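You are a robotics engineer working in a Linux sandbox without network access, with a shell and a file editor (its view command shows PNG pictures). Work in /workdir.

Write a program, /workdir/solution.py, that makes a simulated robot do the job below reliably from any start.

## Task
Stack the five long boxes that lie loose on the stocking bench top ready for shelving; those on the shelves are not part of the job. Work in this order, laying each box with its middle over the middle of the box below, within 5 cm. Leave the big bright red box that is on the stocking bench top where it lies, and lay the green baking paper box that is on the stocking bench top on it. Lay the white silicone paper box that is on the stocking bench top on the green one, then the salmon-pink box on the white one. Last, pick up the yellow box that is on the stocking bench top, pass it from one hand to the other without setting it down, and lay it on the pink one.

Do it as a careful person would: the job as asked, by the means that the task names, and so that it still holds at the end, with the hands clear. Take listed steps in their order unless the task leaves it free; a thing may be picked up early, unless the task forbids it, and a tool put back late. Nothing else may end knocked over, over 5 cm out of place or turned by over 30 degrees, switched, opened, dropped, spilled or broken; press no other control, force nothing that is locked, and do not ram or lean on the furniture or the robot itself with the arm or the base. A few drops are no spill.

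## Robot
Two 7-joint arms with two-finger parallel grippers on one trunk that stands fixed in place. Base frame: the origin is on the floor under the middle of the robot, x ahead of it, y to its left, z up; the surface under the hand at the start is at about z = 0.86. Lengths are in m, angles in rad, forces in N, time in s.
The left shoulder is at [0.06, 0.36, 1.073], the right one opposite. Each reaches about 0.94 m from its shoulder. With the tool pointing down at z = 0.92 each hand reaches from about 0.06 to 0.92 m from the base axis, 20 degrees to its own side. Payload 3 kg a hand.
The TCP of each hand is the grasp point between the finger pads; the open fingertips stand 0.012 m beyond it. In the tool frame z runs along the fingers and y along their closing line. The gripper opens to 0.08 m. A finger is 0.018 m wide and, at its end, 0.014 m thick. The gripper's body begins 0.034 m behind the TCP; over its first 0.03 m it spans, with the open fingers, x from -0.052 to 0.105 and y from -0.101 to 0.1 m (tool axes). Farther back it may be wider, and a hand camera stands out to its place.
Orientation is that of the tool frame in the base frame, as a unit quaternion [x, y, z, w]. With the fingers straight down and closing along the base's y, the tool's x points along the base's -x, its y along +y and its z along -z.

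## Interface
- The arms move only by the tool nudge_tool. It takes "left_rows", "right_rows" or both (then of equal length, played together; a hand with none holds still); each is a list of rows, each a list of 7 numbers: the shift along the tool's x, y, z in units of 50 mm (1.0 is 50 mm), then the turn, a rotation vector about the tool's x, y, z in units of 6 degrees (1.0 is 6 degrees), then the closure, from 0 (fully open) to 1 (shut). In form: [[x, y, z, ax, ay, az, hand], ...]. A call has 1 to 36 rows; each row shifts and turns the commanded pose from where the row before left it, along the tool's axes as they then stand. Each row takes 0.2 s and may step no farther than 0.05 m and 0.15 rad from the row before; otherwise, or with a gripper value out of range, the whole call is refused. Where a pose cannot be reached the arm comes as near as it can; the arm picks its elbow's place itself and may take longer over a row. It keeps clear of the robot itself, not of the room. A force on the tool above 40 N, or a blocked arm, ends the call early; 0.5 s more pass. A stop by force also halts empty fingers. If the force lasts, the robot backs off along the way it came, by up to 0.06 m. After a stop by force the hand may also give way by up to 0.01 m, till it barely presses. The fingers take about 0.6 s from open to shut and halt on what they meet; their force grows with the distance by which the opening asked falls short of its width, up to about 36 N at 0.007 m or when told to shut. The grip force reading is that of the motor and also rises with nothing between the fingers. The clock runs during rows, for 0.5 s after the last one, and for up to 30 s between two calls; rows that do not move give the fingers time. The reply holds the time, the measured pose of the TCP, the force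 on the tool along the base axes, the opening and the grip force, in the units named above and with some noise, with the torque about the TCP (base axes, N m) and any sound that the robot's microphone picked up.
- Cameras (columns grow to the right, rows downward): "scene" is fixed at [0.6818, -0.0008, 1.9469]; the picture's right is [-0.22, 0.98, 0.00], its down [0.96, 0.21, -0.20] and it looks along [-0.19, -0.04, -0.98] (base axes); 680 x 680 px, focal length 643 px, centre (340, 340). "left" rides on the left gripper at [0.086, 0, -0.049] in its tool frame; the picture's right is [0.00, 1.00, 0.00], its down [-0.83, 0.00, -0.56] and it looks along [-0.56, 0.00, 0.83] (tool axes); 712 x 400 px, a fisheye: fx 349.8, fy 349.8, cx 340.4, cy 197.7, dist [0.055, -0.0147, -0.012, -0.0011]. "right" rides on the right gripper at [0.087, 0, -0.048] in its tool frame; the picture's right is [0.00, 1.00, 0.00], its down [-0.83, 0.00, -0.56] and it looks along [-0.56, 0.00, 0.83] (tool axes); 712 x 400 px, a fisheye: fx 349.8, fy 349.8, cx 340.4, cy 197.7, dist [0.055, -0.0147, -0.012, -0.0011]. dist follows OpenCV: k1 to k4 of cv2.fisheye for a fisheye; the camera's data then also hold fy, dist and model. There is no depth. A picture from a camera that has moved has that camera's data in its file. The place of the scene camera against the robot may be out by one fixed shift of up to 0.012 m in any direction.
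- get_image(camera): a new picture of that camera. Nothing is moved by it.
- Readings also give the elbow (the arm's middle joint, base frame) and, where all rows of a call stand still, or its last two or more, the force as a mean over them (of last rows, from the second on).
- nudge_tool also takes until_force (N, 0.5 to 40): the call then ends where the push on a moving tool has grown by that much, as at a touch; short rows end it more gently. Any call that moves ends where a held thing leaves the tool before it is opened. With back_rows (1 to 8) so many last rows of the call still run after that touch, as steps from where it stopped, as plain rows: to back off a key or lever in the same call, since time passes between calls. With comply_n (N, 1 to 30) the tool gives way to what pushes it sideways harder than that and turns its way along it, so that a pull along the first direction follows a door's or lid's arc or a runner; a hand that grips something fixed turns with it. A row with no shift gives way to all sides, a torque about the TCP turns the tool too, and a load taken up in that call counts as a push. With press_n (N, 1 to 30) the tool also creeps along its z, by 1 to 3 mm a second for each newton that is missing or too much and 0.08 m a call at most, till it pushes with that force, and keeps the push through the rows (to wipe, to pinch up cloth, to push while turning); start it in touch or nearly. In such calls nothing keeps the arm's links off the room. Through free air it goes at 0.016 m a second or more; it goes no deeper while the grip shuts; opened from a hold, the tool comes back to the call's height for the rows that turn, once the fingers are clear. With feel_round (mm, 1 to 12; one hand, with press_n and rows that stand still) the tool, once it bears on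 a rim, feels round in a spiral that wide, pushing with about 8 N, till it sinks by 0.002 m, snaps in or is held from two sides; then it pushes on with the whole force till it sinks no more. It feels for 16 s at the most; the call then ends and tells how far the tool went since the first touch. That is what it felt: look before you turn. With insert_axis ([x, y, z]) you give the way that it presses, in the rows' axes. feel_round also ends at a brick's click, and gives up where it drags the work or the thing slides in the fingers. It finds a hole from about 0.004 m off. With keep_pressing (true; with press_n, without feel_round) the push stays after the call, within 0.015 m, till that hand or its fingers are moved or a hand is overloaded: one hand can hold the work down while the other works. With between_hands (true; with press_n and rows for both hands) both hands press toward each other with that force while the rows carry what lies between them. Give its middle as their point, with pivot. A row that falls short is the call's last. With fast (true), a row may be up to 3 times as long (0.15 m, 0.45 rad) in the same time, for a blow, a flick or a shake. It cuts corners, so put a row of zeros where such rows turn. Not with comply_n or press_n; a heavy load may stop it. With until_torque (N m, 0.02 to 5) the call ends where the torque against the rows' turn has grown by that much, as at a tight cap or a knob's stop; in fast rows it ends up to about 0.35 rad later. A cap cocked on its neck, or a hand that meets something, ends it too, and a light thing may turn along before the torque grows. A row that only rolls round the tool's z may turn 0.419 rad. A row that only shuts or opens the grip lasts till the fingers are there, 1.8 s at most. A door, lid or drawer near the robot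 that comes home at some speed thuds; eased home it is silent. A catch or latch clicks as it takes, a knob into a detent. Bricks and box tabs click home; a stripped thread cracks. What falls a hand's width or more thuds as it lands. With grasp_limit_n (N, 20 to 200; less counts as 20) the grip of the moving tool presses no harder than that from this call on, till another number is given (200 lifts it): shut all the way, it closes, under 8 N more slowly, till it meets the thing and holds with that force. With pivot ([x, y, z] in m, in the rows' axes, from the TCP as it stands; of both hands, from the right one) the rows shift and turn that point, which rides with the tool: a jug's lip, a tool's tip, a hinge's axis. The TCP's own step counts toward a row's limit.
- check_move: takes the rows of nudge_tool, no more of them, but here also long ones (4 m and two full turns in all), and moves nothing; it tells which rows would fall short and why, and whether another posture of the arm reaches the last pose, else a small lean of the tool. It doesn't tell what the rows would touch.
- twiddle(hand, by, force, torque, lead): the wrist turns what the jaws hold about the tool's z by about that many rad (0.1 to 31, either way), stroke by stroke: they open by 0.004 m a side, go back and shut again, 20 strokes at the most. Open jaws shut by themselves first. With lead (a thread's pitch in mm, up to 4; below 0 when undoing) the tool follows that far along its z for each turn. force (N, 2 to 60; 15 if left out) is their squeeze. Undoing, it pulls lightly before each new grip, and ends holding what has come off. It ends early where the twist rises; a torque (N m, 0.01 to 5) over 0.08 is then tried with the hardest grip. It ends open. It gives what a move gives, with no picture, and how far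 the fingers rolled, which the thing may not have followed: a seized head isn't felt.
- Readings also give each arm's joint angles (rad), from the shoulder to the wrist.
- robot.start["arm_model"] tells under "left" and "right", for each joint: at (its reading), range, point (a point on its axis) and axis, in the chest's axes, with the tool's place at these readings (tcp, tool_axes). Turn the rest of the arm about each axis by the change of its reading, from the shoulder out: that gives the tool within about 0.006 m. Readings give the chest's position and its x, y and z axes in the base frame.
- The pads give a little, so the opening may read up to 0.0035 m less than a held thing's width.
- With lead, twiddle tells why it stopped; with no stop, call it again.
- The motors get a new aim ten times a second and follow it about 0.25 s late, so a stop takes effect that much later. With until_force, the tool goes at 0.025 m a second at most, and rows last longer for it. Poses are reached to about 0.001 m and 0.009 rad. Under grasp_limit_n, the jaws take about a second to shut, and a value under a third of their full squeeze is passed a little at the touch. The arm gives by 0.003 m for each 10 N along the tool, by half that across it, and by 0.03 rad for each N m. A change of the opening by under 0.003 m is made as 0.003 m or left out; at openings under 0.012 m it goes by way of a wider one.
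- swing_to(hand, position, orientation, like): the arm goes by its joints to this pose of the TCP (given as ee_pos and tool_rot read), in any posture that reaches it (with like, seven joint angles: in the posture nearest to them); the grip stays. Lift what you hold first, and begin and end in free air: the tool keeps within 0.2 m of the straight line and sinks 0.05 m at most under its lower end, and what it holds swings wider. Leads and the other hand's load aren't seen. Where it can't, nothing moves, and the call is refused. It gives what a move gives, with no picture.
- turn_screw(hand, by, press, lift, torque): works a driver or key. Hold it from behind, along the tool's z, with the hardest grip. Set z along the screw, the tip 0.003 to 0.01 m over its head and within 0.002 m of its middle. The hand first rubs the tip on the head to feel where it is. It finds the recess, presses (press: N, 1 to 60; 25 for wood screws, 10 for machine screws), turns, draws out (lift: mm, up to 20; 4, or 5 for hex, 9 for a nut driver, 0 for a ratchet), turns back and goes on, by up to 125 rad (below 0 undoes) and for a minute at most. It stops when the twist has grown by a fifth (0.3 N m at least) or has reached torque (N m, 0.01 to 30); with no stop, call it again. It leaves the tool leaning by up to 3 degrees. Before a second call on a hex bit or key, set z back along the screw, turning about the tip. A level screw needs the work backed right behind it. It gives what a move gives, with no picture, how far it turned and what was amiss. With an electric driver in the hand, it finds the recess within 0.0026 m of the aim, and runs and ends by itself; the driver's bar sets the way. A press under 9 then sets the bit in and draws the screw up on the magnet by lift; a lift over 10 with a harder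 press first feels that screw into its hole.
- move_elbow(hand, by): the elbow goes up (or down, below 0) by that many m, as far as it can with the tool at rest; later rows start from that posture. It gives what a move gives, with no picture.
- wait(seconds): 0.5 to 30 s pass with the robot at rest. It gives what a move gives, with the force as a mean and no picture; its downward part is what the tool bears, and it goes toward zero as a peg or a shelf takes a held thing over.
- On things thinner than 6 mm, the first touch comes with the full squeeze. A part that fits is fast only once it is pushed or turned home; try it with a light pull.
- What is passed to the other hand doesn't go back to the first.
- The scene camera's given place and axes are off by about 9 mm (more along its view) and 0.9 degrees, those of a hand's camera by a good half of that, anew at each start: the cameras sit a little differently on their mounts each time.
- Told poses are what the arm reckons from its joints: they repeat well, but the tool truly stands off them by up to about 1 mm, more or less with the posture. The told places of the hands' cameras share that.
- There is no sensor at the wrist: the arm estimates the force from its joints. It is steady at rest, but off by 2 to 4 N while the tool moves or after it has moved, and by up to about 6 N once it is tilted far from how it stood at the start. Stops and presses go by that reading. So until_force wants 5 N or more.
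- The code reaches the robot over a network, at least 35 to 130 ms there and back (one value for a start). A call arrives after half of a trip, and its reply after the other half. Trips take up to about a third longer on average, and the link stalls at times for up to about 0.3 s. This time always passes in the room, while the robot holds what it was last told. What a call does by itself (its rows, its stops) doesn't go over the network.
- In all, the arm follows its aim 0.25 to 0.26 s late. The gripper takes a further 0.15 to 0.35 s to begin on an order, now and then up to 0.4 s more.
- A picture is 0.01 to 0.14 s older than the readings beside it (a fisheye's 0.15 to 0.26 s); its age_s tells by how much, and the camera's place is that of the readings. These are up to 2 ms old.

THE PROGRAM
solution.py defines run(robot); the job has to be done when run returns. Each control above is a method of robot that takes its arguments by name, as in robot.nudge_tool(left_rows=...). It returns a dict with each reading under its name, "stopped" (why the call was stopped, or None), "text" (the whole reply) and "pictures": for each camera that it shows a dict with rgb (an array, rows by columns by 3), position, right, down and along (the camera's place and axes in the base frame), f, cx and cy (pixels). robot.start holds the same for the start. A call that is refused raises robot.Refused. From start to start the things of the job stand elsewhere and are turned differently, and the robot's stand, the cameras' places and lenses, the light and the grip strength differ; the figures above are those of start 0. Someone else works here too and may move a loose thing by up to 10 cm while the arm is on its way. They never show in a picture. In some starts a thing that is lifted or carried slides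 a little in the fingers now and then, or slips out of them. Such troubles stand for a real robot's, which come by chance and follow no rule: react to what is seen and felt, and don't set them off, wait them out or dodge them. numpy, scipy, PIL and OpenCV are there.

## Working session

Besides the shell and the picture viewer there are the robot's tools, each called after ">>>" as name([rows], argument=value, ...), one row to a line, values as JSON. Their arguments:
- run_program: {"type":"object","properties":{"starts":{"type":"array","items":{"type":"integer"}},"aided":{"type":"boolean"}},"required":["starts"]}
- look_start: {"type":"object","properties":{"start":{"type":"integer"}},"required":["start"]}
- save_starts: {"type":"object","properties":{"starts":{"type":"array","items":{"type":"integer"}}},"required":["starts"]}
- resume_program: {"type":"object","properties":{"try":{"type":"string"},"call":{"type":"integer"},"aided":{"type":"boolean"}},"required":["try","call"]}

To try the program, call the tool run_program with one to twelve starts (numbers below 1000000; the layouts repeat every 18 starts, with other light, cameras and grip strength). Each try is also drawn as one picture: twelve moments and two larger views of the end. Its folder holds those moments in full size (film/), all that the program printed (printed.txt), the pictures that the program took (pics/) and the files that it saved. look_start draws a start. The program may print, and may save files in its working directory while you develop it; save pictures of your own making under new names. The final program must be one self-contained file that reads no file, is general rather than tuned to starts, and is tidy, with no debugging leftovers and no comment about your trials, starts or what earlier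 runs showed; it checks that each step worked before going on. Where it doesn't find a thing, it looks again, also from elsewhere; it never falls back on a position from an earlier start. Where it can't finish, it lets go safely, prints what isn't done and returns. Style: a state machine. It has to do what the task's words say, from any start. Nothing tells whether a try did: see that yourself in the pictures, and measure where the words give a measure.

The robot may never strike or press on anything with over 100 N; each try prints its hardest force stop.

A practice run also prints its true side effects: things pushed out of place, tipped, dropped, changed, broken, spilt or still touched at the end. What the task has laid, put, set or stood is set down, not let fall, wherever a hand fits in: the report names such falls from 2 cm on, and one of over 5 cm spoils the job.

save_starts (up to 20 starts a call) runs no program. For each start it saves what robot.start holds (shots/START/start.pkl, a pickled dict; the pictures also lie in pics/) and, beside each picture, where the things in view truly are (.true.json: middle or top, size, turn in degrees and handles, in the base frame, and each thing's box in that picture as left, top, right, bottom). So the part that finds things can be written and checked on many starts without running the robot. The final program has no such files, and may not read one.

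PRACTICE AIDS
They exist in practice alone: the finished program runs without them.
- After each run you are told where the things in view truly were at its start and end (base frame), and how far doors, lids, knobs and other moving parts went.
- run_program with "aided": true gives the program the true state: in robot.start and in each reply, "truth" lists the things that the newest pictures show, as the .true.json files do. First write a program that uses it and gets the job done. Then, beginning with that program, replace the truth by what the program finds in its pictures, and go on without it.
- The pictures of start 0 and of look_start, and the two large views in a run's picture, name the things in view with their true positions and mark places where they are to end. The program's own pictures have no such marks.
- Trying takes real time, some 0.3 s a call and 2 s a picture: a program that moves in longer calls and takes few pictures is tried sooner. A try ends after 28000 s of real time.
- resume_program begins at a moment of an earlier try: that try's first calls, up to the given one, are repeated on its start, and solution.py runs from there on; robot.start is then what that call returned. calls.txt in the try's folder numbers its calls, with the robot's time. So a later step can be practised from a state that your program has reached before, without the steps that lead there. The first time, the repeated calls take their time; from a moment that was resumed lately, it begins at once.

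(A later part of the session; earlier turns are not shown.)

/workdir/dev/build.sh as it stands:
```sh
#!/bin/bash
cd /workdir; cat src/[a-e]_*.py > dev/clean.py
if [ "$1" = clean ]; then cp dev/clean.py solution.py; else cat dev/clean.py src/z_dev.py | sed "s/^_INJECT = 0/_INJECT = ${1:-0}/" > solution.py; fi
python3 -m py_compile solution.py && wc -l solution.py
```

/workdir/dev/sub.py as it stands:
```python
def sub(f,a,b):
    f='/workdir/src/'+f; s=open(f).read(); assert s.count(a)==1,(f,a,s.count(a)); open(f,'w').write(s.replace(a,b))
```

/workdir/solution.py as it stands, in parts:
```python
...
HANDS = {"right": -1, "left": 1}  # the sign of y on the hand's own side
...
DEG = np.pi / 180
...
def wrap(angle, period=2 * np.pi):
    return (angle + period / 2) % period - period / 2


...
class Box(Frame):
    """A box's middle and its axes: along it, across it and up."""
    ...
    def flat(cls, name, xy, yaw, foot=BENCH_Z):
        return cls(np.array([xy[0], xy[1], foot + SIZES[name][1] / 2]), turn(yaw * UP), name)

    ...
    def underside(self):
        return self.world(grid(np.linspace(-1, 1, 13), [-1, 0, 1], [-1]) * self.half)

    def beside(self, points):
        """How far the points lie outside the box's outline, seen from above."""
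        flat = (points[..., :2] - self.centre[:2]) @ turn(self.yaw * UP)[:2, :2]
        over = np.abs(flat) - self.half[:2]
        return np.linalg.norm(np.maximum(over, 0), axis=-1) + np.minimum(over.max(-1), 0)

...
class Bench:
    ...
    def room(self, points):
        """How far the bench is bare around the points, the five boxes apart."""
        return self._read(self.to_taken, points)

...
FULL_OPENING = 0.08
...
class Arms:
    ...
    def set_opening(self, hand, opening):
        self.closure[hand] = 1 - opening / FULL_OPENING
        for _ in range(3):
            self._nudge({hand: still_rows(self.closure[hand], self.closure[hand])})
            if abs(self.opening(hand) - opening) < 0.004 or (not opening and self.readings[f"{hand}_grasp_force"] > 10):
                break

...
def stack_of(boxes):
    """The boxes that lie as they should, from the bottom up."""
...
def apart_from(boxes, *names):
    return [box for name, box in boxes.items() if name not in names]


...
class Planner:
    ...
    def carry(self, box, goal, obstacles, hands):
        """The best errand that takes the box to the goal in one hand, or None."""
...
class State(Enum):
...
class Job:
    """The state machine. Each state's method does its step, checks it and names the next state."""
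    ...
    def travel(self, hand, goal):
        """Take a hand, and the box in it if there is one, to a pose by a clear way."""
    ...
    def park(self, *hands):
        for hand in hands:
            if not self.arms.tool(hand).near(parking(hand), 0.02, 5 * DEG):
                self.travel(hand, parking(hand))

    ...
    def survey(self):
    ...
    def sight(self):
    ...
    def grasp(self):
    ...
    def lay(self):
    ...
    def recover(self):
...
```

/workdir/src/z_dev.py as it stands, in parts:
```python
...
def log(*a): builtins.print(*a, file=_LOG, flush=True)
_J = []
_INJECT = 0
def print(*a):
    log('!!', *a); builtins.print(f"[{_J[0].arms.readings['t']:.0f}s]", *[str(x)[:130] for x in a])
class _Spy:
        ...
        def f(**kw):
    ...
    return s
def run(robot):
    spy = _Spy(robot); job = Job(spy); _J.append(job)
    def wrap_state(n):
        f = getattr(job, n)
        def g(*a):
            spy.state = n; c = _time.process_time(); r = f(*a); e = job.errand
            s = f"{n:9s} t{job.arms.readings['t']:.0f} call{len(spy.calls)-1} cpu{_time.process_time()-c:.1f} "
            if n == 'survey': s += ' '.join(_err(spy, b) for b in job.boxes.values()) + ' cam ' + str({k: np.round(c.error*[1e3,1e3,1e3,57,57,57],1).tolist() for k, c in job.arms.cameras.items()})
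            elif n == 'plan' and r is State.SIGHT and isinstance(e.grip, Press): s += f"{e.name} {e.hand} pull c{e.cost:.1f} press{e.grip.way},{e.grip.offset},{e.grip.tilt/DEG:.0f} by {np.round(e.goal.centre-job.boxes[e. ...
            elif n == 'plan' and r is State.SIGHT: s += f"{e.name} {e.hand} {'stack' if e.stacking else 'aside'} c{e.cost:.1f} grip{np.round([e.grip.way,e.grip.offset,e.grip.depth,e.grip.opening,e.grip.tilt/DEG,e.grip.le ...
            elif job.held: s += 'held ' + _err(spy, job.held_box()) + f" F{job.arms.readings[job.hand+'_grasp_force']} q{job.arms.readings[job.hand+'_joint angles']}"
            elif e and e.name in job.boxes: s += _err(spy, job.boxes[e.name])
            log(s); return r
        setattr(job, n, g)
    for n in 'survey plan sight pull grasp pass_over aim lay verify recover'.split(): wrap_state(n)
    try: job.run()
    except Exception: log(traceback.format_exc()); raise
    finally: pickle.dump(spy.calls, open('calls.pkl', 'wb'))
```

>>> run_program(starts=[252,253,254,255,256,257,258,259,260,261,262,263])

```text
start 252: the program ran to its end; ended at 233 s after 141 calls; force stops 0; side effects: none; picture: runs/032_start252/film.png
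truly, at the start (base frame, m): baking paper box middle [0.465, -0.147, 0.889], turned -93.0 degrees; zip bag box middle [0.67, -0.251, 0.891], turned 78.0 degrees; silicone paper box middle [0.832, -0.12, 0.885], turned -97.0 degrees; kitchen foil box middle [0.755, 0.23, 0.888], turned -90.0 degrees; cling film box middle [0.525, 0.251, 0.885], turned 77.0 degrees; delivery note middle [0.71, 0.42, 0.86], turned -94.0 degrees; ink pad middle [0.52, 0.55, 0.868], turned -90.0 degrees; front carton flap middle [0.894, 0.205, 1.007], turned to 128.0 degrees (shut 0.0, open 150.0)
truly, at the end (base frame, m): baking paper box middle [0.673, -0.251, 0.951], turned -101.0 degrees; zip bag box middle [0.67, -0.251, 0.891], turned 78.0 degrees; silicone paper box middle [0.675, -0.25, 1.004], turned -101.0 degrees; kitchen foil box middle [0.677, -0.248, 1.057], turned -101.0 degrees; cling film box middle [0.679, -0.247, 1.109], turned 79.0 degrees; ink pad middle [0.52, 0.55, 0.868], turned -90.0 degrees; sponge middle [0.52, 0.7, 0.876]
truly, parts that move: front carton flap turns from 0 (shut) to 150 (open) degrees: 128 at the start, 128 to 128.1 on the way, 128.1 at the end; right carton flap turns from 0 (shut) to 150 (open) degrees: 112 at the start, 112 to 112 on the way, 112 at the end; right cupboard door turns from 0 (shut) to 105 (open) degrees: 0 at the start, 0 to 0 on the way, 0 at the end; left carton flap turns from 0 (shut) to 150 (open) degrees: 108 at the start, 108 to 108 on the way, 108 at the end; clear key slides from 0 (shut) to 4 (open) mm: -0 at the start, -0 to -0 on the way, -0 at the end; print key slides from 0 (shut) to 4 (open) mm: -0 at the start, -0 to -0 on the way, -0 at the end
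[233s] The five boxes are stacked.

start 253: the program ran to its end; ended at 219 s after 124 calls; force stops 0; side effects: none; picture: runs/032_start253/film.png
truly, at the start (base frame, m): baking paper box middle [0.413, -0.263, 0.889], turned -94.0 degrees; zip bag box middle [0.566, -0.36, 0.891], turned 94.0 degrees; silicone paper box middle [0.709, -0.268, 0.885], turned -87.0 degrees; kitchen foil box middle [0.705, 0.18, 0.888], turned -90.0 degrees; cling film box middle [0.467, 0.108, 0.885], turned 6.0 degrees
truly, at the end (base frame, m): baking paper box middle [0.567, -0.359, 0.95], turned -86.0 degrees; zip bag box middle [0.566, -0.36, 0.891], turned 94.0 degrees; silicone paper box middle [0.566, -0.36, 1.004], turned -86.0 degrees; kitchen foil box middle [0.565, -0.352, 1.057], turned -86.0 degrees; cling film box middle [0.563, -0.344, 1.109], turned 95.0 degrees; sponge middle [0.47, 0.65, 0.876]; ink pad middle [0.47, 0.5, 0.868], turned -90.0 degrees
truly, parts that move: right carton flap turns from 0 (shut) to 150 (open) degrees: 112 at the start, 112 to 112 on the way, 112 at the end; front carton flap turns from 0 (shut) to 150 (open) degrees: 128 at the start, 128 to 128 on the way, 128 at the end; left carton flap turns from 0 (shut) to 150 (open) degrees: 108 at the start, 108 to 108 on the way, 108 at the end; clear key slides from 0 (shut) to 4 (open) mm: -0 at the start, -0 to -0 on the way, -0 at the end; back carton flap turns from 0 (shut) to 150 (open) degrees: 102 at the start, 102 to 102 on the way, 102 at the end
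[219s] The five boxes are stacked.

start 254: the program ran to its end; ended at 201 s after 119 calls; force stops 0; side effects: none; picture: runs/032_start254/film.png
truly, at the start (base frame, m): baking paper box middle [0.528, 0.048, 0.889], turned 3.0 degrees; zip bag box middle [0.591, -0.198, 0.891], turned 102.0 degrees; silicone paper box middle [0.78, -0.118, 0.885], turned -88.0 degrees; kitchen foil box middle [0.705, 0.28, 0.888], turned -90.0 degrees; cling film box middle [0.509, 0.205, 0.885], turned -29.0 degrees; front carton flap middle [0.844, 0.255, 1.007], turned to 128.0 degrees (shut 0.0, open 150.0); delivery note middle [0.66, 0.47, 0.86], turned -94.0 degrees; handle bag roll middle [0.929, 0.257, 0.935], turned -90.0 degrees; rubber stamp middle [0.78, 0.465, 0.899], turned -82.0 degrees; handle bag roll middle [0.902, 0.257, 0.89], turned -90.0 degrees; right carton flap middle [0.955, 0.081, 1.01], turned to 112.0 degrees (shut 0.0, open 150.0); left carton flap middle [0.955, 0.426, 1.011], turned to 108.0 degrees (shut 0.0, open 150.0)
truly, at the end (base frame, m): baking paper box middle [0.59, -0.199, 0.95], turned -78.0 degrees; zip bag box middle [0.591, -0.198, 0.891], turned 102.0 degrees; silicone paper box middle [0.59, -0.197, 1.004], turned -78.0 degrees; kitchen foil box middle [0.587, -0.195, 1.057], turned -78.0 degrees; cling film box middle [0.588, -0.193, 1.109], turned -78.0 degrees; ink pad middle [0.47, 0.6, 0.868], turned -90.0 degrees; sponge middle [0.47, 0.75, 0.876]
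truly, parts that move: front carton flap turns from 0 (shut) to 150 (open) degrees: 128 at the start, 128 to 128 on the way, 128 at the end; right carton flap turns from 0 (shut) to 150 (open) degrees: 112 at the start, 112 to 112 on the way, 112 at the end; left carton flap turns from 0 (shut) to 150 (open) degrees: 108 at the start, 108 to 108 on the way, 108 at the end; clear key slides from 0 (shut) to 4 (open) mm: -0 at the start, -0 to -0 on the way, -0 at the end
[62s] Setback in aim: the right hand did not get there: stopped in row 8 (right hand): the held thing left the tool; the commanded pose 
[201s] The five boxes are stacked.

start 255: the program ran to its end; ended at 238 s after 141 calls; force stops 0; side effects: none; picture: runs/032_start255/film.png
truly, at the start (base frame, m): baking paper box middle [0.487, -0.232, 0.889], turned -66.0 degrees; zip bag box middle [0.684, -0.181, 0.891], turned 88.0 degrees; silicone paper box middle [0.79, -0.2, 0.885], turned -90.0 degrees; kitchen foil box middle [0.755, 0.18, 0.888], turned -90.0 degrees; cling film box middle [0.499, 0.217, 0.885], turned 107.0 degrees; front carton flap middle [0.894, 0.155, 1.007], turned to 128.0 degrees (shut 0.0, open 150.0)
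truly, at the end (base frame, m): baking paper box middle [0.686, -0.181, 0.95], turned -93.0 degrees; zip bag box middle [0.684, -0.181, 0.891], turned 88.0 degrees; silicone paper box middle [0.687, -0.181, 1.004], turned -93.0 degrees; kitchen foil box middle [0.687, -0.18, 1.057], turned -93.0 degrees; cling film box middle [0.686, -0.18, 1.109], turned 87.0 degrees; sponge middle [0.52, 0.65, 0.876]; ink pad middle [0.52, 0.5, 0.868], turned -90.0 degrees
truly, parts that move: front carton flap turns from 0 (shut) to 150 (open) degrees: 128 at the start, 128 to 128 on the way, 128 at the end; right carton flap turns from 0 (shut) to 150 (open) degrees: 112 at the start, 112 to 112 on the way, 112 at the end; right cupboard door turns from 0 (shut) to 105 (open) degrees: 0 at the start, 0 to 0 on the way, 0 at the end; left carton flap turns from 0 (shut) to 150 (open) degrees: 108 at the start, 108 to 108 on the way, 108 at the end; clear key slides from 0 (shut) to 4 (open) mm: -0 at the start, -0 to -0 on the way, -0 at the end
[238s] The five boxes are stacked.

start 256: the program ran to its end; ended at 173 s after 105 calls; force stops 0; side effects: none; picture: runs/032_start256/film.png
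truly, at the start (base frame, m): baking paper box middle [0.506, -0.39, 0.889], turned -89.0 degrees; zip bag box middle [0.672, -0.485, 0.891], turned 98.0 degrees; silicone paper box middle [0.8, -0.183, 0.885], turned -88.0 degrees; kitchen foil box middle [0.705, 0.08, 0.888], turned -90.0 degrees; cling film box middle [0.413, 0.172, 0.885], turned -95.0 degrees; front carton flap middle [0.844, 0.055, 1.007], turned to 128.0 degrees (shut 0.0, open 150.0); delivery note middle [0.66, 0.27, 0.86], turned -94.0 degrees; rubber stamp middle [0.78, 0.265, 0.899], turned -82.0 degrees; ink pad middle [0.47, 0.4, 0.868], turned -90.0 degrees; handle bag roll middle [0.929, 0.057, 0.935], turned -90.0 degrees; handle bag roll middle [0.902, 0.057, 0.89], turned -90.0 degrees; left carton flap middle [0.955, 0.226, 1.011], turned to 108.0 degrees (shut 0.0, open 150.0)
truly, at the end (base frame, m): baking paper box middle [0.674, -0.484, 0.951], turned -82.0 degrees; zip bag box middle [0.672, -0.485, 0.891], turned 98.0 degrees; silicone paper box middle [0.673, -0.484, 1.004], turned -82.0 degrees; kitchen foil box middle [0.673, -0.482, 1.057], turned -82.0 degrees; cling film box middle [0.672, -0.483, 1.109], turned -82.0 degrees; sponge middle [0.47, 0.55, 0.876]; ink pad middle [0.47, 0.4, 0.868], turned -90.0 degrees
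truly, parts that move: front carton flap turns from 0 (shut) to 150 (open) degrees: 128 at the start, 128 to 128 on the way, 128 at the end; left carton flap turns from 0 (shut) to 150 (open) degrees: 108 at the start, 108 to 108 on the way, 108 at the end; right carton flap turns from 0 (shut) to 150 (open) degrees: 112 at the start, 112 to 112 on the way, 112 at the end; back carton flap turns from 0 (shut) to 150 (open) degrees: 102 at the start, 102 to 102 on the way, 102 at the end; clear key slides from 0 (shut) to 4 (open) mm: -0 at the start, -0 to -0 on the way, -0 at the end; top bench drawer slides from 0 (shut) to 400 (open) mm: 0 at the start, 0 to 0 on the way, 0 at the end
[173s] The five boxes are stacked.

start 257: the program ran to its end; ended at 199 s after 119 calls; force stops 0; side effects: none; picture: runs/032_start257/film.png
truly, at the start (base frame, m): baking paper box middle [0.447, -0.324, 0.889], turned 110.0 degrees; zip bag box middle [0.593, -0.29, 0.891], turned -90.0 degrees; silicone paper box middle [0.759, -0.269, 0.885], turned 89.0 degrees; kitchen foil box middle [0.705, 0.08, 0.888], turned -90.0 degrees; cling film box middle [0.498, 0.028, 0.885], turned -40.0 degrees; front carton flap middle [0.844, 0.055, 1.007], turned to 128.0 degrees (shut 0.0, open 150.0); delivery note middle [0.66, 0.27, 0.86], turned -94.0 degrees; handle bag roll middle [0.929, 0.057, 0.935], turned -90.0 degrees; rubber stamp middle [0.78, 0.265, 0.899], turned -82.0 degrees; handle bag roll middle [0.902, 0.057, 0.89], turned -90.0 degrees; right carton flap middle [0.955, -0.119, 1.01], turned to 112.0 degrees (shut 0.0, open 150.0); left carton flap middle [0.955, 0.226, 1.011], turned to 108.0 degrees (shut 0.0, open 150.0);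 open carton middle [0.955, 0.055, 0.916], turned -90.0 degrees; handle bag roll middle [0.981, 0.055, 0.935], turned -90.0 degrees; handle bag roll middle [0.955, 0.055, 0.89], turned -90.0 degrees; back carton flap middle [1.05, 0.055, 1.016], turned to 102.0 degrees (shut 0.0, open 150.0)
truly, at the end (base frame, m): baking paper box middle [0.593, -0.289, 0.95], turned 90.0 degrees; zip bag box middle [0.593, -0.29, 0.891], turned -90.0 degrees; silicone paper box middle [0.592, -0.288, 1.004], turned 89.0 degrees; kitchen foil box middle [0.591, -0.286, 1.057], turned -90.0 degrees; cling film box middle [0.59, -0.286, 1.109], turned -90.0 degrees; sponge middle [0.47, 0.55, 0.876]; ink pad middle [0.47, 0.4, 0.868], turned -90.0 degrees
truly, parts that move: front carton flap turns from 0 (shut) to 150 (open) degrees: 128 at the start, 128 to 128 on the way, 128 at the end; right carton flap turns from 0 (shut) to 150 (open) degrees: 112 at the start, 112 to 112 on the way, 112 at the end; left carton flap turns from 0 (shut) to 150 (open) degrees: 108 at the start, 108 to 108 on the way, 108 at the end; back carton flap turns from 0 (shut) to 150 (open) degrees: 102 at the start, 102 to 102 on the way, 102 at the end; clear key slides from 0 (shut) to 4 (open) mm: -0 at the start, -0 to -0 on the way, -0 at the end; top bench drawer slides from 0 (shut) to 400 (open) mm: 0 at the start, 0 to 0 on the way, 0 at the end; print key slides from 0 (shut) to 4 (open) mm: -0 at the start, -0 to -0 on the way, -0 at the end; station power switch turns from -12 (shut) to 12 (open) degrees: 12 at the start, 12 to 12 on the way, 12 at the end
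[154s] Setback in aim: the right hand did not get there: stopped in row 11 (right hand): the held thing left the tool; the commanded pose
[199s] The five boxes are stacked.

start 258: the program ran to its end; ended at 298 s after 172 calls; force stops 0; side effects: none; picture: runs/032_start258/film.png
truly, at the start (base frame, m): baking paper box middle [0.437, -0.3, 0.889], turned 86.0 degrees; zip bag box middle [0.643, -0.29, 0.891], turned -90.0 degrees; silicone paper box middle [0.81, -0.329, 0.885], turned -105.0 degrees; kitchen foil box middle [0.755, 0.08, 0.888], turned -90.0 degrees; cling film box middle [0.531, 0.171, 0.885], turned -73.0 degrees; front carton flap middle [0.894, 0.055, 1.007], turned to 128.0 degrees (shut 0.0, open 150.0); delivery note middle [0.71, 0.27, 0.86], turned -94.0 degrees; rubber stamp middle [0.83, 0.265, 0.899], turned -82.0 degrees; ink pad middle [0.52, 0.4, 0.868], turned -90.0 degrees
truly, at the end (base frame, m): baking paper box middle [0.642, -0.29, 0.95], turned 90.0 degrees; zip bag box middle [0.642, -0.29, 0.891], turned -90.0 degrees; silicone paper box middle [0.641, -0.29, 1.004], turned -90.0 degrees; kitchen foil box middle [0.64, -0.288, 1.057], turned -90.0 degrees; cling film box middle [0.638, -0.285, 1.109], turned -90.0 degrees; sponge middle [0.52, 0.55, 0.876]; ink pad middle [0.52, 0.4, 0.868], turned -90.0 degrees
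truly, parts that move: front carton flap turns from 0 (shut) to 150 (open) degrees: 128 at the start, 128 to 128.1 on the way, 128.1 at the end; right cupboard door turns from 0 (shut) to 105 (open) degrees: 0 at the start, 0 to 0 on the way, 0 at the end; right carton flap turns from 0 (shut) to 150 (open) degrees: 112 at the start, 112 to 112 on the way, 112 at the end; left carton flap turns from 0 (shut) to 150 (open) degrees: 108 at the start, 108 to 108 on the way, 108 at the end; clear key slides from 0 (shut) to 4 (open) mm: -0 at the start, -0 to -0 on the way, -0 at the end; back carton flap turns from 0 (shut) to 150 (open) degrees: 102 at the start, 102 to 102 on the way, 102 at the end; top bench drawer slides from 0 (shut) to 400 (open) mm: 0 at the start, 0 to 0 on the way, 0 at the end; print key slides from 0 (shut) to 4 (open) mm: -0 at the start, -0 to -0 on the way, -0 at the end
[31s] Setback in lay: the right hand did not get there: stopped in row 7 (right hand): the held thing left the tool; the commanded pose 
[119s] Setback in lay: the right hand did not get there: stopped in row 7 (right hand): the held thing left the tool; the commanded pose 
[194s] Setback in aim: the right hand did not get there: stopped in row 20 (right hand): the held thing left the tool; the commanded pose
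[298s] The five boxes are stacked.

start 259: the program ran to its end; ended at 213 s after 123 calls; force stops 0; side effects: none; picture: runs/032_start259/film.png
truly, at the start (base frame, m): baking paper box middle [0.397, -0.354, 0.889], turned -89.0 degrees; zip bag box middle [0.543, -0.29, 0.891], turned -90.0 degrees; silicone paper box middle [0.645, -0.387, 0.885], turned 101.0 degrees; kitchen foil box middle [0.655, 0.08, 0.888], turned -90.0 degrees; cling film box middle [0.444, 0.012, 0.885], turned -178.0 degrees; front carton flap middle [0.794, 0.055, 1.007], turned to 128.0 degrees (shut 0.0, open 150.0); delivery note middle [0.61, 0.27, 0.86], turned -94.0 degrees
truly, at the end (base frame, m): baking paper box middle [0.542, -0.29, 0.95], turned -90.0 degrees; zip bag box middle [0.543, -0.29, 0.891], turned -90.0 degrees; silicone paper box middle [0.542, -0.291, 1.004], turned 90.0 degrees; kitchen foil box middle [0.541, -0.291, 1.057], turned -90.0 degrees; cling film box middle [0.54, -0.29, 1.109], turned -90.0 degrees; sponge middle [0.42, 0.55, 0.876]; ink pad middle [0.42, 0.4, 0.868], turned -90.0 degrees; kitchen scale middle [0.655, 0.605, 0.869], turned 0.0 degrees
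truly, parts that move: front carton flap turns from 0 (shut) to 150 (open) degrees: 128 at the start, 128 to 128 on the way, 128 at the end; right carton flap turns from 0 (shut) to 150 (open) degrees: 112 at the start, 112 to 112 on the way, 112 at the end; left carton flap turns from 0 (shut) to 150 (open) degrees: 108 at the start, 108 to 108 on the way, 108 at the end; clear key slides from 0 (shut) to 4 (open) mm: -0 at the start, -0 to -0 on the way, -0 at the end; print key slides from 0 (shut) to 4 (open) mm: -0 at the start, -0 to -0 on the way, -0 at the end
[213s] The five boxes are stacked.

start 260: the program ran to its end; ended at 174 s after 105 calls; force stops 0; side effects: none; picture: runs/032_start260/film.png
truly, at the start (base frame, m): baking paper box middle [0.454, -0.048, 0.889], turned -96.0 degrees; zip bag box middle [0.659, -0.098, 0.891], turned -109.0 degrees; silicone paper box middle [0.824, -0.125, 0.885], turned 102.0 degrees; kitchen foil box middle [0.755, 0.28, 0.888], turned -90.0 degrees; cling film box middle [0.477, 0.332, 0.885], turned -69.0 degrees; delivery note middle [0.71, 0.47, 0.86], turned -94.0 degrees; front carton flap middle [0.894, 0.255, 1.007], turned to 128.0 degrees (shut 0.0, open 150.0)
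truly, at the end (base frame, m): baking paper box middle [0.661, -0.098, 0.95], turned -109.0 degrees; zip bag box middle [0.659, -0.098, 0.891], turned -109.0 degrees; silicone paper box middle [0.662, -0.096, 1.004], turned 71.0 degrees; kitchen foil box middle [0.662, -0.096, 1.057], turned -109.0 degrees; cling film box middle [0.662, -0.095, 1.109], turned -109.0 degrees; ink pad middle [0.52, 0.6, 0.868], turned -90.0 degrees
truly, parts that move: front carton flap turns from 0 (shut) to 150 (open) degrees: 128 at the start, 128 to 128 on the way, 128 at the end; right cupboard door turns from 0 (shut) to 105 (open) degrees: 0 at the start, 0 to 0 on the way, 0 at the end; right carton flap turns from 0 (shut) to 150 (open) degrees: 112 at the start, 112 to 112 on the way, 112 at the end; left carton flap turns from 0 (shut) to 150 (open) degrees: 108 at the start, 108 to 108 on the way, 108 at the end; clear key slides from 0 (shut) to 4 (open) mm: -0 at the start, -0 to -0 on the way, -0 at the end
[174s] The five boxes are stacked.

start 261: the program ran to its end; ended at 376 s after 212 calls; force stops 0; side effects: none; picture: runs/032_start261/film.png
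truly, at the start (base frame, m): baking paper box middle [0.434, -0.414, 0.889], turned 84.0 degrees; zip bag box middle [0.551, -0.31, 0.891], turned -94.0 degrees; silicone paper box middle [0.736, -0.342, 0.885], turned -92.0 degrees; kitchen foil box middle [0.755, 0.08, 0.888], turned -90.0 degrees; cling film box middle [0.504, 0.144, 0.885], turned -82.0 degrees
truly, at the end (base frame, m): baking paper box middle [0.553, -0.31, 0.951], turned 86.0 degrees; zip bag box middle [0.551, -0.31, 0.891], turned -94.0 degrees; silicone paper box middle [0.555, -0.31, 1.004], turned -94.0 degrees; kitchen foil box middle [0.555, -0.308, 1.057], turned -94.0 degrees; cling film box middle [0.556, -0.31, 1.109], turned -94.0 degrees; sponge middle [0.52, 0.55, 0.876]; ink pad middle [0.52, 0.4, 0.868], turned -90.0 degrees
truly, parts that move: right cupboard door turns from 0 (shut) to 105 (open) degrees: 0 at the start, 0 to 0 on the way, 0 at the end; right carton flap turns from 0 (shut) to 150 (open) degrees: 112 at the start, 112 to 112 on the way, 112 at the end; front carton flap turns from 0 (shut) to 150 (open) degrees: 128 at the start, 128 to 128.1 on the way, 128.1 at the end; left carton flap turns from 0 (shut) to 150 (open) degrees: 108 at the start, 108 to 108 on the way, 108 at the end; clear key slides from 0 (shut) to 4 (open) mm: -0 at the start, -0 to -0 on the way, -0 at the end; back carton flap turns from 0 (shut) to 150 (open) degrees: 102 at the start, 102 to 102 on the way, 102 at the end; top bench drawer slides from 0 (shut) to 400 (open) mm: 0 at the start, 0 to 0 on the way, 0 at the end; station power switch turns from -12 (shut) to 12 (open) degrees: 12 at the start, 12 to 12 on the way, 12 at the end
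[155s] Setback in aim: the right hand did not get there: stopped in row 29 (right hand): the held thing left the tool; the commanded pose
[224s] Setback in lay: the right hand did not get there: stopped in row 9 (right hand): the held thing left the tool; the commanded pose 
[273s] Setback in lay: the right hand did not get there: stopped in row 9 (right hand): the held thing left the tool; the commanded pose 
[376s] The five boxes are stacked.

start 262: the program ran to its end; ended at 188 s after 106 calls; force stops 0; side effects: none; picture: runs/032_start262/film.png
truly, at the start (base frame, m): baking paper box middle [0.469, -0.142, 0.889], turned -102.0 degrees; zip bag box middle [0.603, -0.129, 0.891], turned -91.0 degrees; silicone paper box middle [0.782, -0.199, 0.885], turned 77.0 degrees; kitchen foil box middle [0.755, 0.23, 0.888], turned -90.0 degrees; cling film box middle [0.518, 0.291, 0.885], turned 45.0 degrees; front carton flap middle [0.894, 0.205, 1.007], turned to 128.0 degrees (shut 0.0, open 150.0); delivery note middle [0.71, 0.42, 0.86], turned -94.0 degrees
truly, at the end (base frame, m): baking paper box middle [0.605, -0.13, 0.951], turned -91.0 degrees; zip bag box middle [0.603, -0.129, 0.891], turned -91.0 degrees; silicone paper box middle [0.605, -0.132, 1.004], turned 88.0 degrees; kitchen foil box middle [0.608, -0.129, 1.057], turned -91.0 degrees; cling film box middle [0.609, -0.131, 1.109], turned 89.0 degrees; ink pad middle [0.52, 0.55, 0.868], turned -90.0 degrees; sponge middle [0.52, 0.7, 0.876]
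truly, parts that move: front carton flap turns from 0 (shut) to 150 (open) degrees: 128 at the start, 128 to 128 on the way, 128 at the end; right cupboard door turns from 0 (shut) to 105 (open) degrees: 0 at the start, 0 to 0 on the way, 0 at the end; right carton flap turns from 0 (shut) to 150 (open) degrees: 112 at the start, 112 to 112 on the way, 112 at the end; left carton flap turns from 0 (shut) to 150 (open) degrees: 108 at the start, 108 to 108 on the way, 108 at the end; clear key slides from 0 (shut) to 4 (open) mm: -0 at the start, -0 to -0 on the way, -0 at the end; back carton flap turns from 0 (shut) to 150 (open) degrees: 102 at the start, 102 to 102 on the way, 102 at the end; station power switch turns from -12 (shut) to 12 (open) degrees: 12 at the start, 12 to 12 on the way, 12 at the end; print key slides from 0 (shut) to 4 (open) mm: -0 at the start, -0 to -0 on the way, -0 at the end
[188s] The five boxes are stacked.

start 263: the program ran to its end; ended at 180 s after 106 calls; force stops 0; side effects: none; picture: runs/032_start263/film.png
truly, at the start (base frame, m): baking paper box middle [0.364, -0.094, 0.889], turned 102.0 degrees; zip bag box middle [0.543, -0.09, 0.891], turned -90.0 degrees; silicone paper box middle [0.697, -0.067, 0.885], turned -95.0 degrees; kitchen foil box middle [0.655, 0.28, 0.888], turned -90.0 degrees; cling film box middle [0.464, 0.343, 0.885], turned -72.0 degrees; front carton flap middle [0.794, 0.255, 1.007], turned to 128.0 degrees (shut 0.0, open 150.0); delivery note middle [0.61, 0.47, 0.86], turned -94.0 degrees; rubber stamp middle [0.73, 0.465, 0.899], turned -82.0 degrees; handle bag roll middle [0.879, 0.257, 0.935], turned -90.0 degrees; handle bag roll middle [0.852,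 0.257, 0.89], turned -90.0 degrees; left carton flap middle [0.905, 0.426, 1.011], turned to 108.0 degrees (shut 0.0, open 150.0); small bag roll middle [0.91, -0.385, 0.886], turned 1.0 degrees; display tray middle [0.915, -0.15, 0.88], turned -89.0 degrees; right carton flap middle [0.905, 0.081, 1.01], turned to 112.0 degrees (shut 0.0, open 150.0); open carton middle [0.905, 0.255, 0.916], turned -90.0 degrees; handle bag roll middle [0.931, 0.255, 0.935], turned -90.0 degrees
truly, at the end (base frame, m): baking paper box middle [0.543, -0.089, 0.95], turned 90.0 degrees; zip bag box middle [0.543, -0.09, 0.891], turned -90.0 degrees; silicone paper box middle [0.544, -0.088, 1.004], turned -90.0 degrees; kitchen foil box middle [0.545, -0.1, 1.057], turned -90.0 degrees; cling film box middle [0.544, -0.096, 1.109], turned -91.0 degrees; ink pad middle [0.42, 0.6, 0.868], turned -90.0 degrees; sponge middle [0.42, 0.75, 0.876]; delivery note middle [0.613, 0.47, 0.86], turned -94.0 degrees
truly, parts that move: front carton flap turns from 0 (shut) to 150 (open) degrees: 128 at the start, 128 to 128 on the way, 128 at the end; left carton flap turns from 0 (shut) to 150 (open) degrees: 108 at the start, 108 to 108 on the way, 108 at the end; right carton flap turns from 0 (shut) to 150 (open) degrees: 112 at the start, 112 to 112 on the way, 112 at the end; clear key slides from 0 (shut) to 4 (open) mm: -0 at the start, -0 to -0 on the way, -0 at the end; back carton flap turns from 0 (shut) to 150 (open) degrees: 102 at the start, 102 to 102 on the way, 102 at the end; print key slides from 0 (shut) to 4 (open) mm: -0 at the start, -0 to -0 on the way, -0 at the end; kitchen scale tare button slides from 0 (shut) to 2 (open) mm: -0 at the start, -0 to -0 on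 the way, -0 at the end; station power switch turns from -12 (shut) to 12 (open) degrees: 12 at the start, 12 to 12 on the way, 12 at the end
[180s] The five boxes are stacked.
```

```bash
cd /workdir; python3 dev/sum.py 32 | grep -v '^ *$' | grep -v '^ *err'; grep -v '^survey' runs/032_start261/log.txt | cut -c1-170 | sed -n '25,90p' | grep -v 'as was asked'
```

```text
032_start252 wR>[.03,.018,.08,8,0] gR wR pL> pR yL[.047,.018,.08,14.0,0]
032_start253 gR wR pL> pR yL[.047,.018,.08,14.0,0]
032_start254 gR[0,.019,.08,0,0] wR wR pL[.02,.023,.08,0,0] yL[.047,.018,.08,14.0,0]
032_start255 wR>[0,.015,.08,0,0] gR wR pL> pR yL[.047,.018,.08,14.0,0]
032_start256 gR wR pR yL[.047,.018,.08,14.0,0]
032_start257 gR[-.02,.023,.08,0,0] wR pR[0,.019,.08,0,0] yL[.047,.018,.08,14.0,0] yR
032_start258 gR gR[0,.015,.08,0,0] wR pR[0,.023,.08,0,11.0] pR~c7.1_press1,0.05,28_by_[-0.01__0.2___0.__] pR~c4.4_press-1,-0.05,0_by_[-0.____0.08__0.__] pR[-.038,.018,.08,-8.0,0] pR yL[.047,.018,.08,14.0,0]
032_start259 wR>[.02,.015,.08,0,0] gR wR pR yL[.047,.018,.08,14.0,0]
032_start260 gR wR[0,.023,.08,0,5] pL yL[.047,.018,.08,14.0,0]
032_start261 gR[0,.019,.08,0,0] wR pR[0,.023,.08,0,11.0] yL[.047,.018,.08,14.0,0] pR> yR> yR~c2.5_press1,0,0_by_[0.06_0.1__0.__] yR> yR> pR yR[-.02,.023,.08,0,0]
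032_start262 gL[0,.015,.08,0,0] wR pL yL[.047,.018,.08,14.0,0]
032_start263 gR wL pL yR[.047,.018,.08,14.0,0]
pass_over t148 call91 cpu0.3 held y(0.531,0.163,0.952,-90,1.3) F18.3 q[0.62, 0.422, 0.161, 1.845, 0.173, 0.723, -0.937]
   stop call 92 stopped in row 29 (right hand): the held thing left the tool; the commanded pose is now th at [0.6827, -0.367, 1.1317] F [1.0, 0.9, 1.5]
!! Setback in aim: the right hand did not get there: stopped in row 29 (right hand): the held thing left the tool; the commanded pose is now the measured one
recover   t159 call94 cpu0.0 
plan      t162 call96 cpu17.8 pink right aside c0.8 grip[1.0, 0.0, 0.023, 0.08, 0.0, 0.0] goal [ 0.82  -0.36   0.888] -90 meet None
sight     t184 call98 cpu0.1 p(0.557,-0.313,1.058,-94,0.0)
grasp     t194 call105 cpu0.4 held p(0.557,-0.315,1.086,-94,0.1) F17.7 q[0.021, -0.161, 0.068, 2.201, 0.016, 1.103, -1.421]
lay       t206 call111 cpu0.3 p(0.820,-0.360,0.887,-90,0.0)
verify    t208 call113 cpu0.1 p(0.822,-0.358,0.887,-90,0.0)
plan      t208 call113 cpu1.9 yellow right aside c2.1 grip[-1.0, 0.0, 0.023, 0.08, 0.0, 0.0] goal [0.66  0.02  0.885] 105 meet None
sight     t212 call115 cpu0.3 y(0.694,-0.307,0.885,86,0.0)
grasp     t221 call122 cpu0.4 held y(0.693,-0.306,0.915,86,0.2) F18.3 q[0.01, 0.442, 0.08, 1.874, -0.051, 0.829, -1.375]
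   stop call 123 stopped in row 9 (right hand): the held thing left the tool; the commanded pose is now the at [0.6804, -0.1725, 1.0512] F [0.7, 0.5, 0.6]
!! Setback in lay: the right hand did not get there: stopped in row 9 (right hand): the held thing left the tool; the commanded pose is now the measured one
recover   t228 call125 cpu0.0 
plan      t231 call127 cpu2.9 yellow right pull c2.5 press1,0,0 by [0.06 0.1  0.  ]
sight     t239 call129 cpu0.3 y(0.683,-0.220,0.885,-90,0.0)
pull      t254 call135 cpu0.0 y(0.742,-0.114,0.885,-90,0.0)
verify    t255 call137 cpu0.1 y(0.742,-0.118,0.885,-90,0.0)
plan      t255 call137 cpu1.0 yellow right aside c0.6 grip[1.0, 0.0, 0.023, 0.08, 0.0, 0.0] goal [0.66  0.02  0.885] -75 meet None
sight     t260 call139 cpu0.4 y(0.742,-0.118,0.885,-90,0.0)
grasp     t270 call146 cpu0.4 held y(0.742,-0.120,0.916,-90,0.2) F18.1 q[0.492, 0.71, -0.197, 1.435, 0.15, 1.011, -1.311]
   stop call 147 stopped in row 9 (right hand): the held thing left the tool; the commanded pose is now the at [0.7011, -0.0476, 0.9355] F [2.2, 0.7, 1.6]
!! Setback in lay: the right hand did not get there: stopped in row 9 (right hand): the held thing left the tool; the commanded pose is now the measured one
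recover   t276 call149 cpu0.0 
plan      t281 call151 cpu0.7 yellow right aside c1.4 grip[1.0, 0.0, 0.023, 0.08, 0.0, 0.0] goal [0.66  0.02  0.885] -75 meet None
sight     t287 call153 cpu0.4 y(0.711,-0.074,0.885,-85,0.0)
grasp     t297 call160 cpu0.3 held y(0.710,-0.076,0.915,-85,0.2) F18.5 q[0.536, 0.667, -0.154, 1.506, 0.115, 0.983, -1.307]
lay       t308 call166 cpu0.2 y(0.660,0.020,0.885,-75,0.0)
verify    t309 call168 cpu0.1 y(0.660,0.021,0.885,-75,0.0)
plan      t309 call168 cpu0.0 pink right stack c0.9 grip[1.0, 0.0, 0.023, 0.08, 0.0, 0.0] goal [ 0.555 -0.31   1.058] -94 meet None
sight     t313 call170 cpu0.4 p(0.822,-0.359,0.887,-90,0.0)
grasp     t322 call177 cpu0.3 held p(0.820,-0.359,0.918,-90,0.1) F18.1 q[0.159, 0.855, -0.244, 1.18, 0.204, 1.127, -1.665]
aim       t326 call180 cpu0.5 held p(0.714,-0.320,1.098,-94,0.4) F17.8 q[0.326, 0.328, -0.311, 1.564, 0.099, 1.267, -1.501]
lay       t339 call187 cpu0.4 p(0.555,-0.310,1.058,-94,0.0)
verify    t340 call189 cpu0.1 p(0.555,-0.309,1.058,-94,0.0)
plan      t340 call189 cpu0.0 yellow right stack c1.3 grip[1.0, -0.02, 0.023, 0.08, 0.0, 0.0] goal [ 0.555 -0.309  1.11 ] -94 meet None
sight     t344 call191 cpu0.2 y(0.660,0.021,0.885,-75,0.0)
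grasp     t353 call198 cpu0.3 held y(0.661,0.022,0.914,-75,0.3) F17.9 q[0.586, 0.686, 0.007, 1.464, -0.009, 0.993, -1.237]
aim       t359 call201 cpu0.8 held y(0.715,-0.320,1.149,-94,0.0) F17.8 q[0.23, 0.325, -0.173, 1.431, 0.056, 1.391, -1.445]
lay       t372 call208 cpu0.4 y(0.555,-0.309,1.110,-94,0.0)
verify    t373 call210 cpu0.1 y(0.557,-0.312,1.110,-94,0.0)
plan      t373 call210 cpu0.0 y(0.557,-0.312,1.110,-94,0.0)
plan      t376 call212 cpu0.0 y(0.557,-0.312,1.110,-94,0.0)
!! The five boxes are stacked.
```

View /workdir/runs/032_start261/film.png

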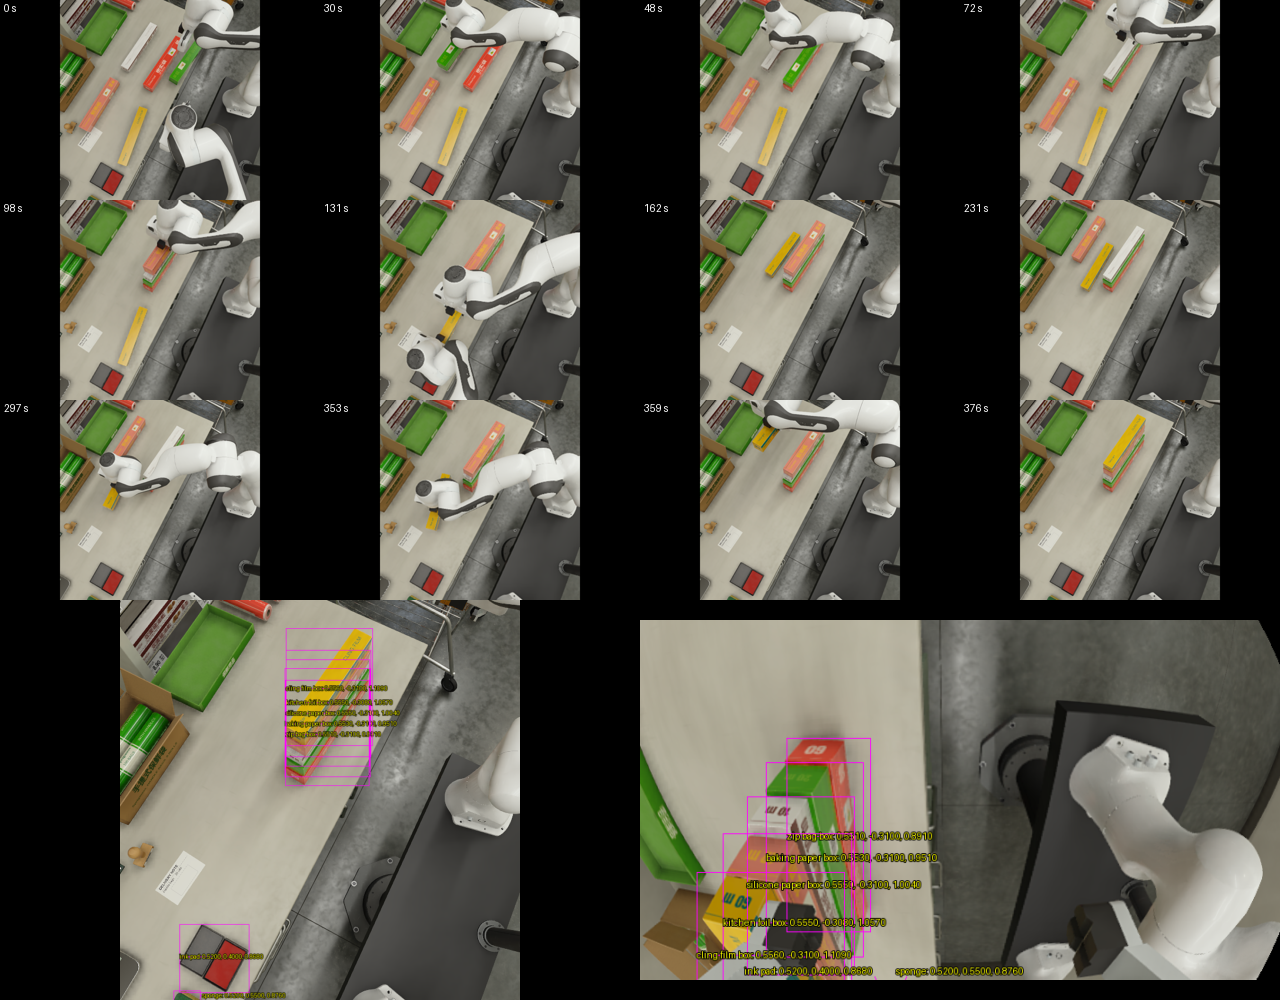

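```bash
cd /workdir; python3 - <<'EOF'
import glob,re,numpy as np
for d in sorted(glob.glob('runs/0[23]*')):
    try: L=[l for l in open(d+'/log.txt').read().split('\n') if l and not l.startswith(' ')]
    except: continue
    if int(d[5:8])<28: continue
    known={}
    for i,l in enumerate(L):
        k=l.split()[0]
        for m in re.finditer(r'(?<![a-z])([rgwpy])\((-?[\d.]+),(-?[\d.]+),(-?[\d.]+),(-?\d+)',l):
            p=np.array([float(m.group(j)) for j in (2,3)])
            if k=='sight' and m.group(1) in known and np.linalg.norm(p-known[m.group(1)])>0.012: print(d,l[:70],'was',known[m.group(1)])
            known[m.group(1)]=p
        if k=='sight' and L[i+1].startswith(('plan','sight')): print('  replan',d,l[:70])
EOF
cat dev/t_moved.py | head -30
```

```text
import pickle,glob,sys,numpy as np
n=0
for d in sorted((d for r in sys.argv[1:] for d in glob.glob(f'runs/{int(r):03d}_*')),key=lambda d:(d[5:8],int(d.split('start')[1]))):
    try: calls=pickle.load(open(d+'/calls.pkl','rb'))
    except Exception: continue
    last={}; near=set(); n+=1; out=[]; R=calls[0][2]
    for i,(k,kw,r) in enumerate(calls):
        if 't' in r: R=r
        T=r.get('truth') or []; names=[t['name'] for t in T]
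        for t in T:
            nm=t['name']
            if names.count(nm)>1 or 'roll' in nm or 'centre' not in t: continue
            c=np.array(t['centre'])
            if nm in last and nm not in near and np.linalg.norm(c-last[nm])>0.006: out.append((i,nm,last[nm].tolist(),c.tolist()))
            last[nm]=c
        for nm,c in last.items():
            if 'box' in nm and any(np.linalg.norm(np.subtract(R[h+'_ee_pos'],c))<0.07 for h in('left','right')): near.add(nm)
    if out: print(d[5:],out[:4])
print(n,'tries')
```

```bash
cd /workdir; cat > dev/e1.py <<'EOF'
exec(open('dev/sub.py').read())
sub('z_dev.py','_INJECT = 0\n','_INJECT = 0\n_MEDDLE = 0\n')
sub('z_dev.py','def run(robot):\n    spy', '''def _meddle(job, spy):
    import copy
    rng = spy.rng; twin = Job.__new__(Job)
    twin.__dict__.update({k: v for k, v in job.__dict__.items() if not callable(v)})
    twin.boxes = dict(job.boxes); twin.untouched = set(); twin.planner = copy.copy(job.planner); twin.planner.taker = None; twin.planner.failed = []
    stack = stack_of(job.boxes); loose = [n for n, b in job.boxes.items() if b not in stack]
    u = rng.random()
    name = 'red' if len(stack) == 1 and u < 0.5 else job.errand.name if u < 0.8 else str(rng.choice(loose))
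    box = job.boxes[name]; obstacles = apart_from(job.boxes, name); errand = None
    for _ in range(400):
        a, d = rng.uniform(0, 6.283), rng.uniform(0.02, 0.10)
        goal = Box.flat(name, box.centre[:2] + d * np.array([np.cos(a), np.sin(a)]), box.yaw + rng.uniform(-20, 20) * DEG * (rng.random() < 0.6))
        if twin.planner.bench.room(goal.underside()).min() > 0.005 and min(o.beside(goal.underside()).min() for o in obstacles) > 0.025:
            errand = twin.planner.carry(box, goal, obstacles, HANDS)
            if errand and abs(wrap(errand.goal.yaw - box.yaw)) < 1 and errand.cost < 4: break
            errand = None
    if not errand: return False
    keep = dict(job.arms.aims); width = {h: FULL_OPENING * (1 - job.arms.closure[h]) for h in HANDS}
    twin.errand, twin.hand = errand, errand.hand
    try:
        if twin.sight() is State.GRASP and twin.grasp() is State.LAY: twin.lay()
    except Setback as e:
        log('   meddling fell short', e); twin.recover(); twin.survey()
    twin.park(*HANDS)
    for h in HANDS:
        twin.arms.set_opening(h, width[h]); twin.travel(h, keep[h])
    b = twin.boxes.get(name, goal)
    log(f'   MOVED by meddling before {spy.state}: {name} by {np.round(b.centre - box.centre, 3)[:2]} {wrap(b.yaw - box.yaw, np.pi) / DEG:.0f} deg, call {len(spy.calls) - 1}')
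    return True
def run(robot):
    meddles = [_MEDDLE]
    spy''')
sub('z_dev.py','''            spy.state = n; c = _time.process_time(); r = f(*a); e = job.errand
''','''            spy.state = n
            if meddles[0] and n in ('sight', 'grasp') and not job.survey_due and spy.rng.random() < 0.35: meddles[0] -= _meddle(job, spy)
            c = _time.process_time(); r = f(*a); e = job.errand
''')
EOF
python3 dev/e1.py; sed -i 's#| sed "s/^_INJECT = 0/_INJECT = ${1:-0}/"#| sed "s/^_INJECT = 0/_INJECT = ${1:-0}/; s/^_MEDDLE = 0/_MEDDLE = ${2:-0}/"#' dev/build.sh; dev/build.sh 0 3; grep -n '^_MEDDLE\|^_INJECT' solution.py
```

```text
1809 solution.py
1718:_INJECT = 0
1719:_MEDDLE = 3
```

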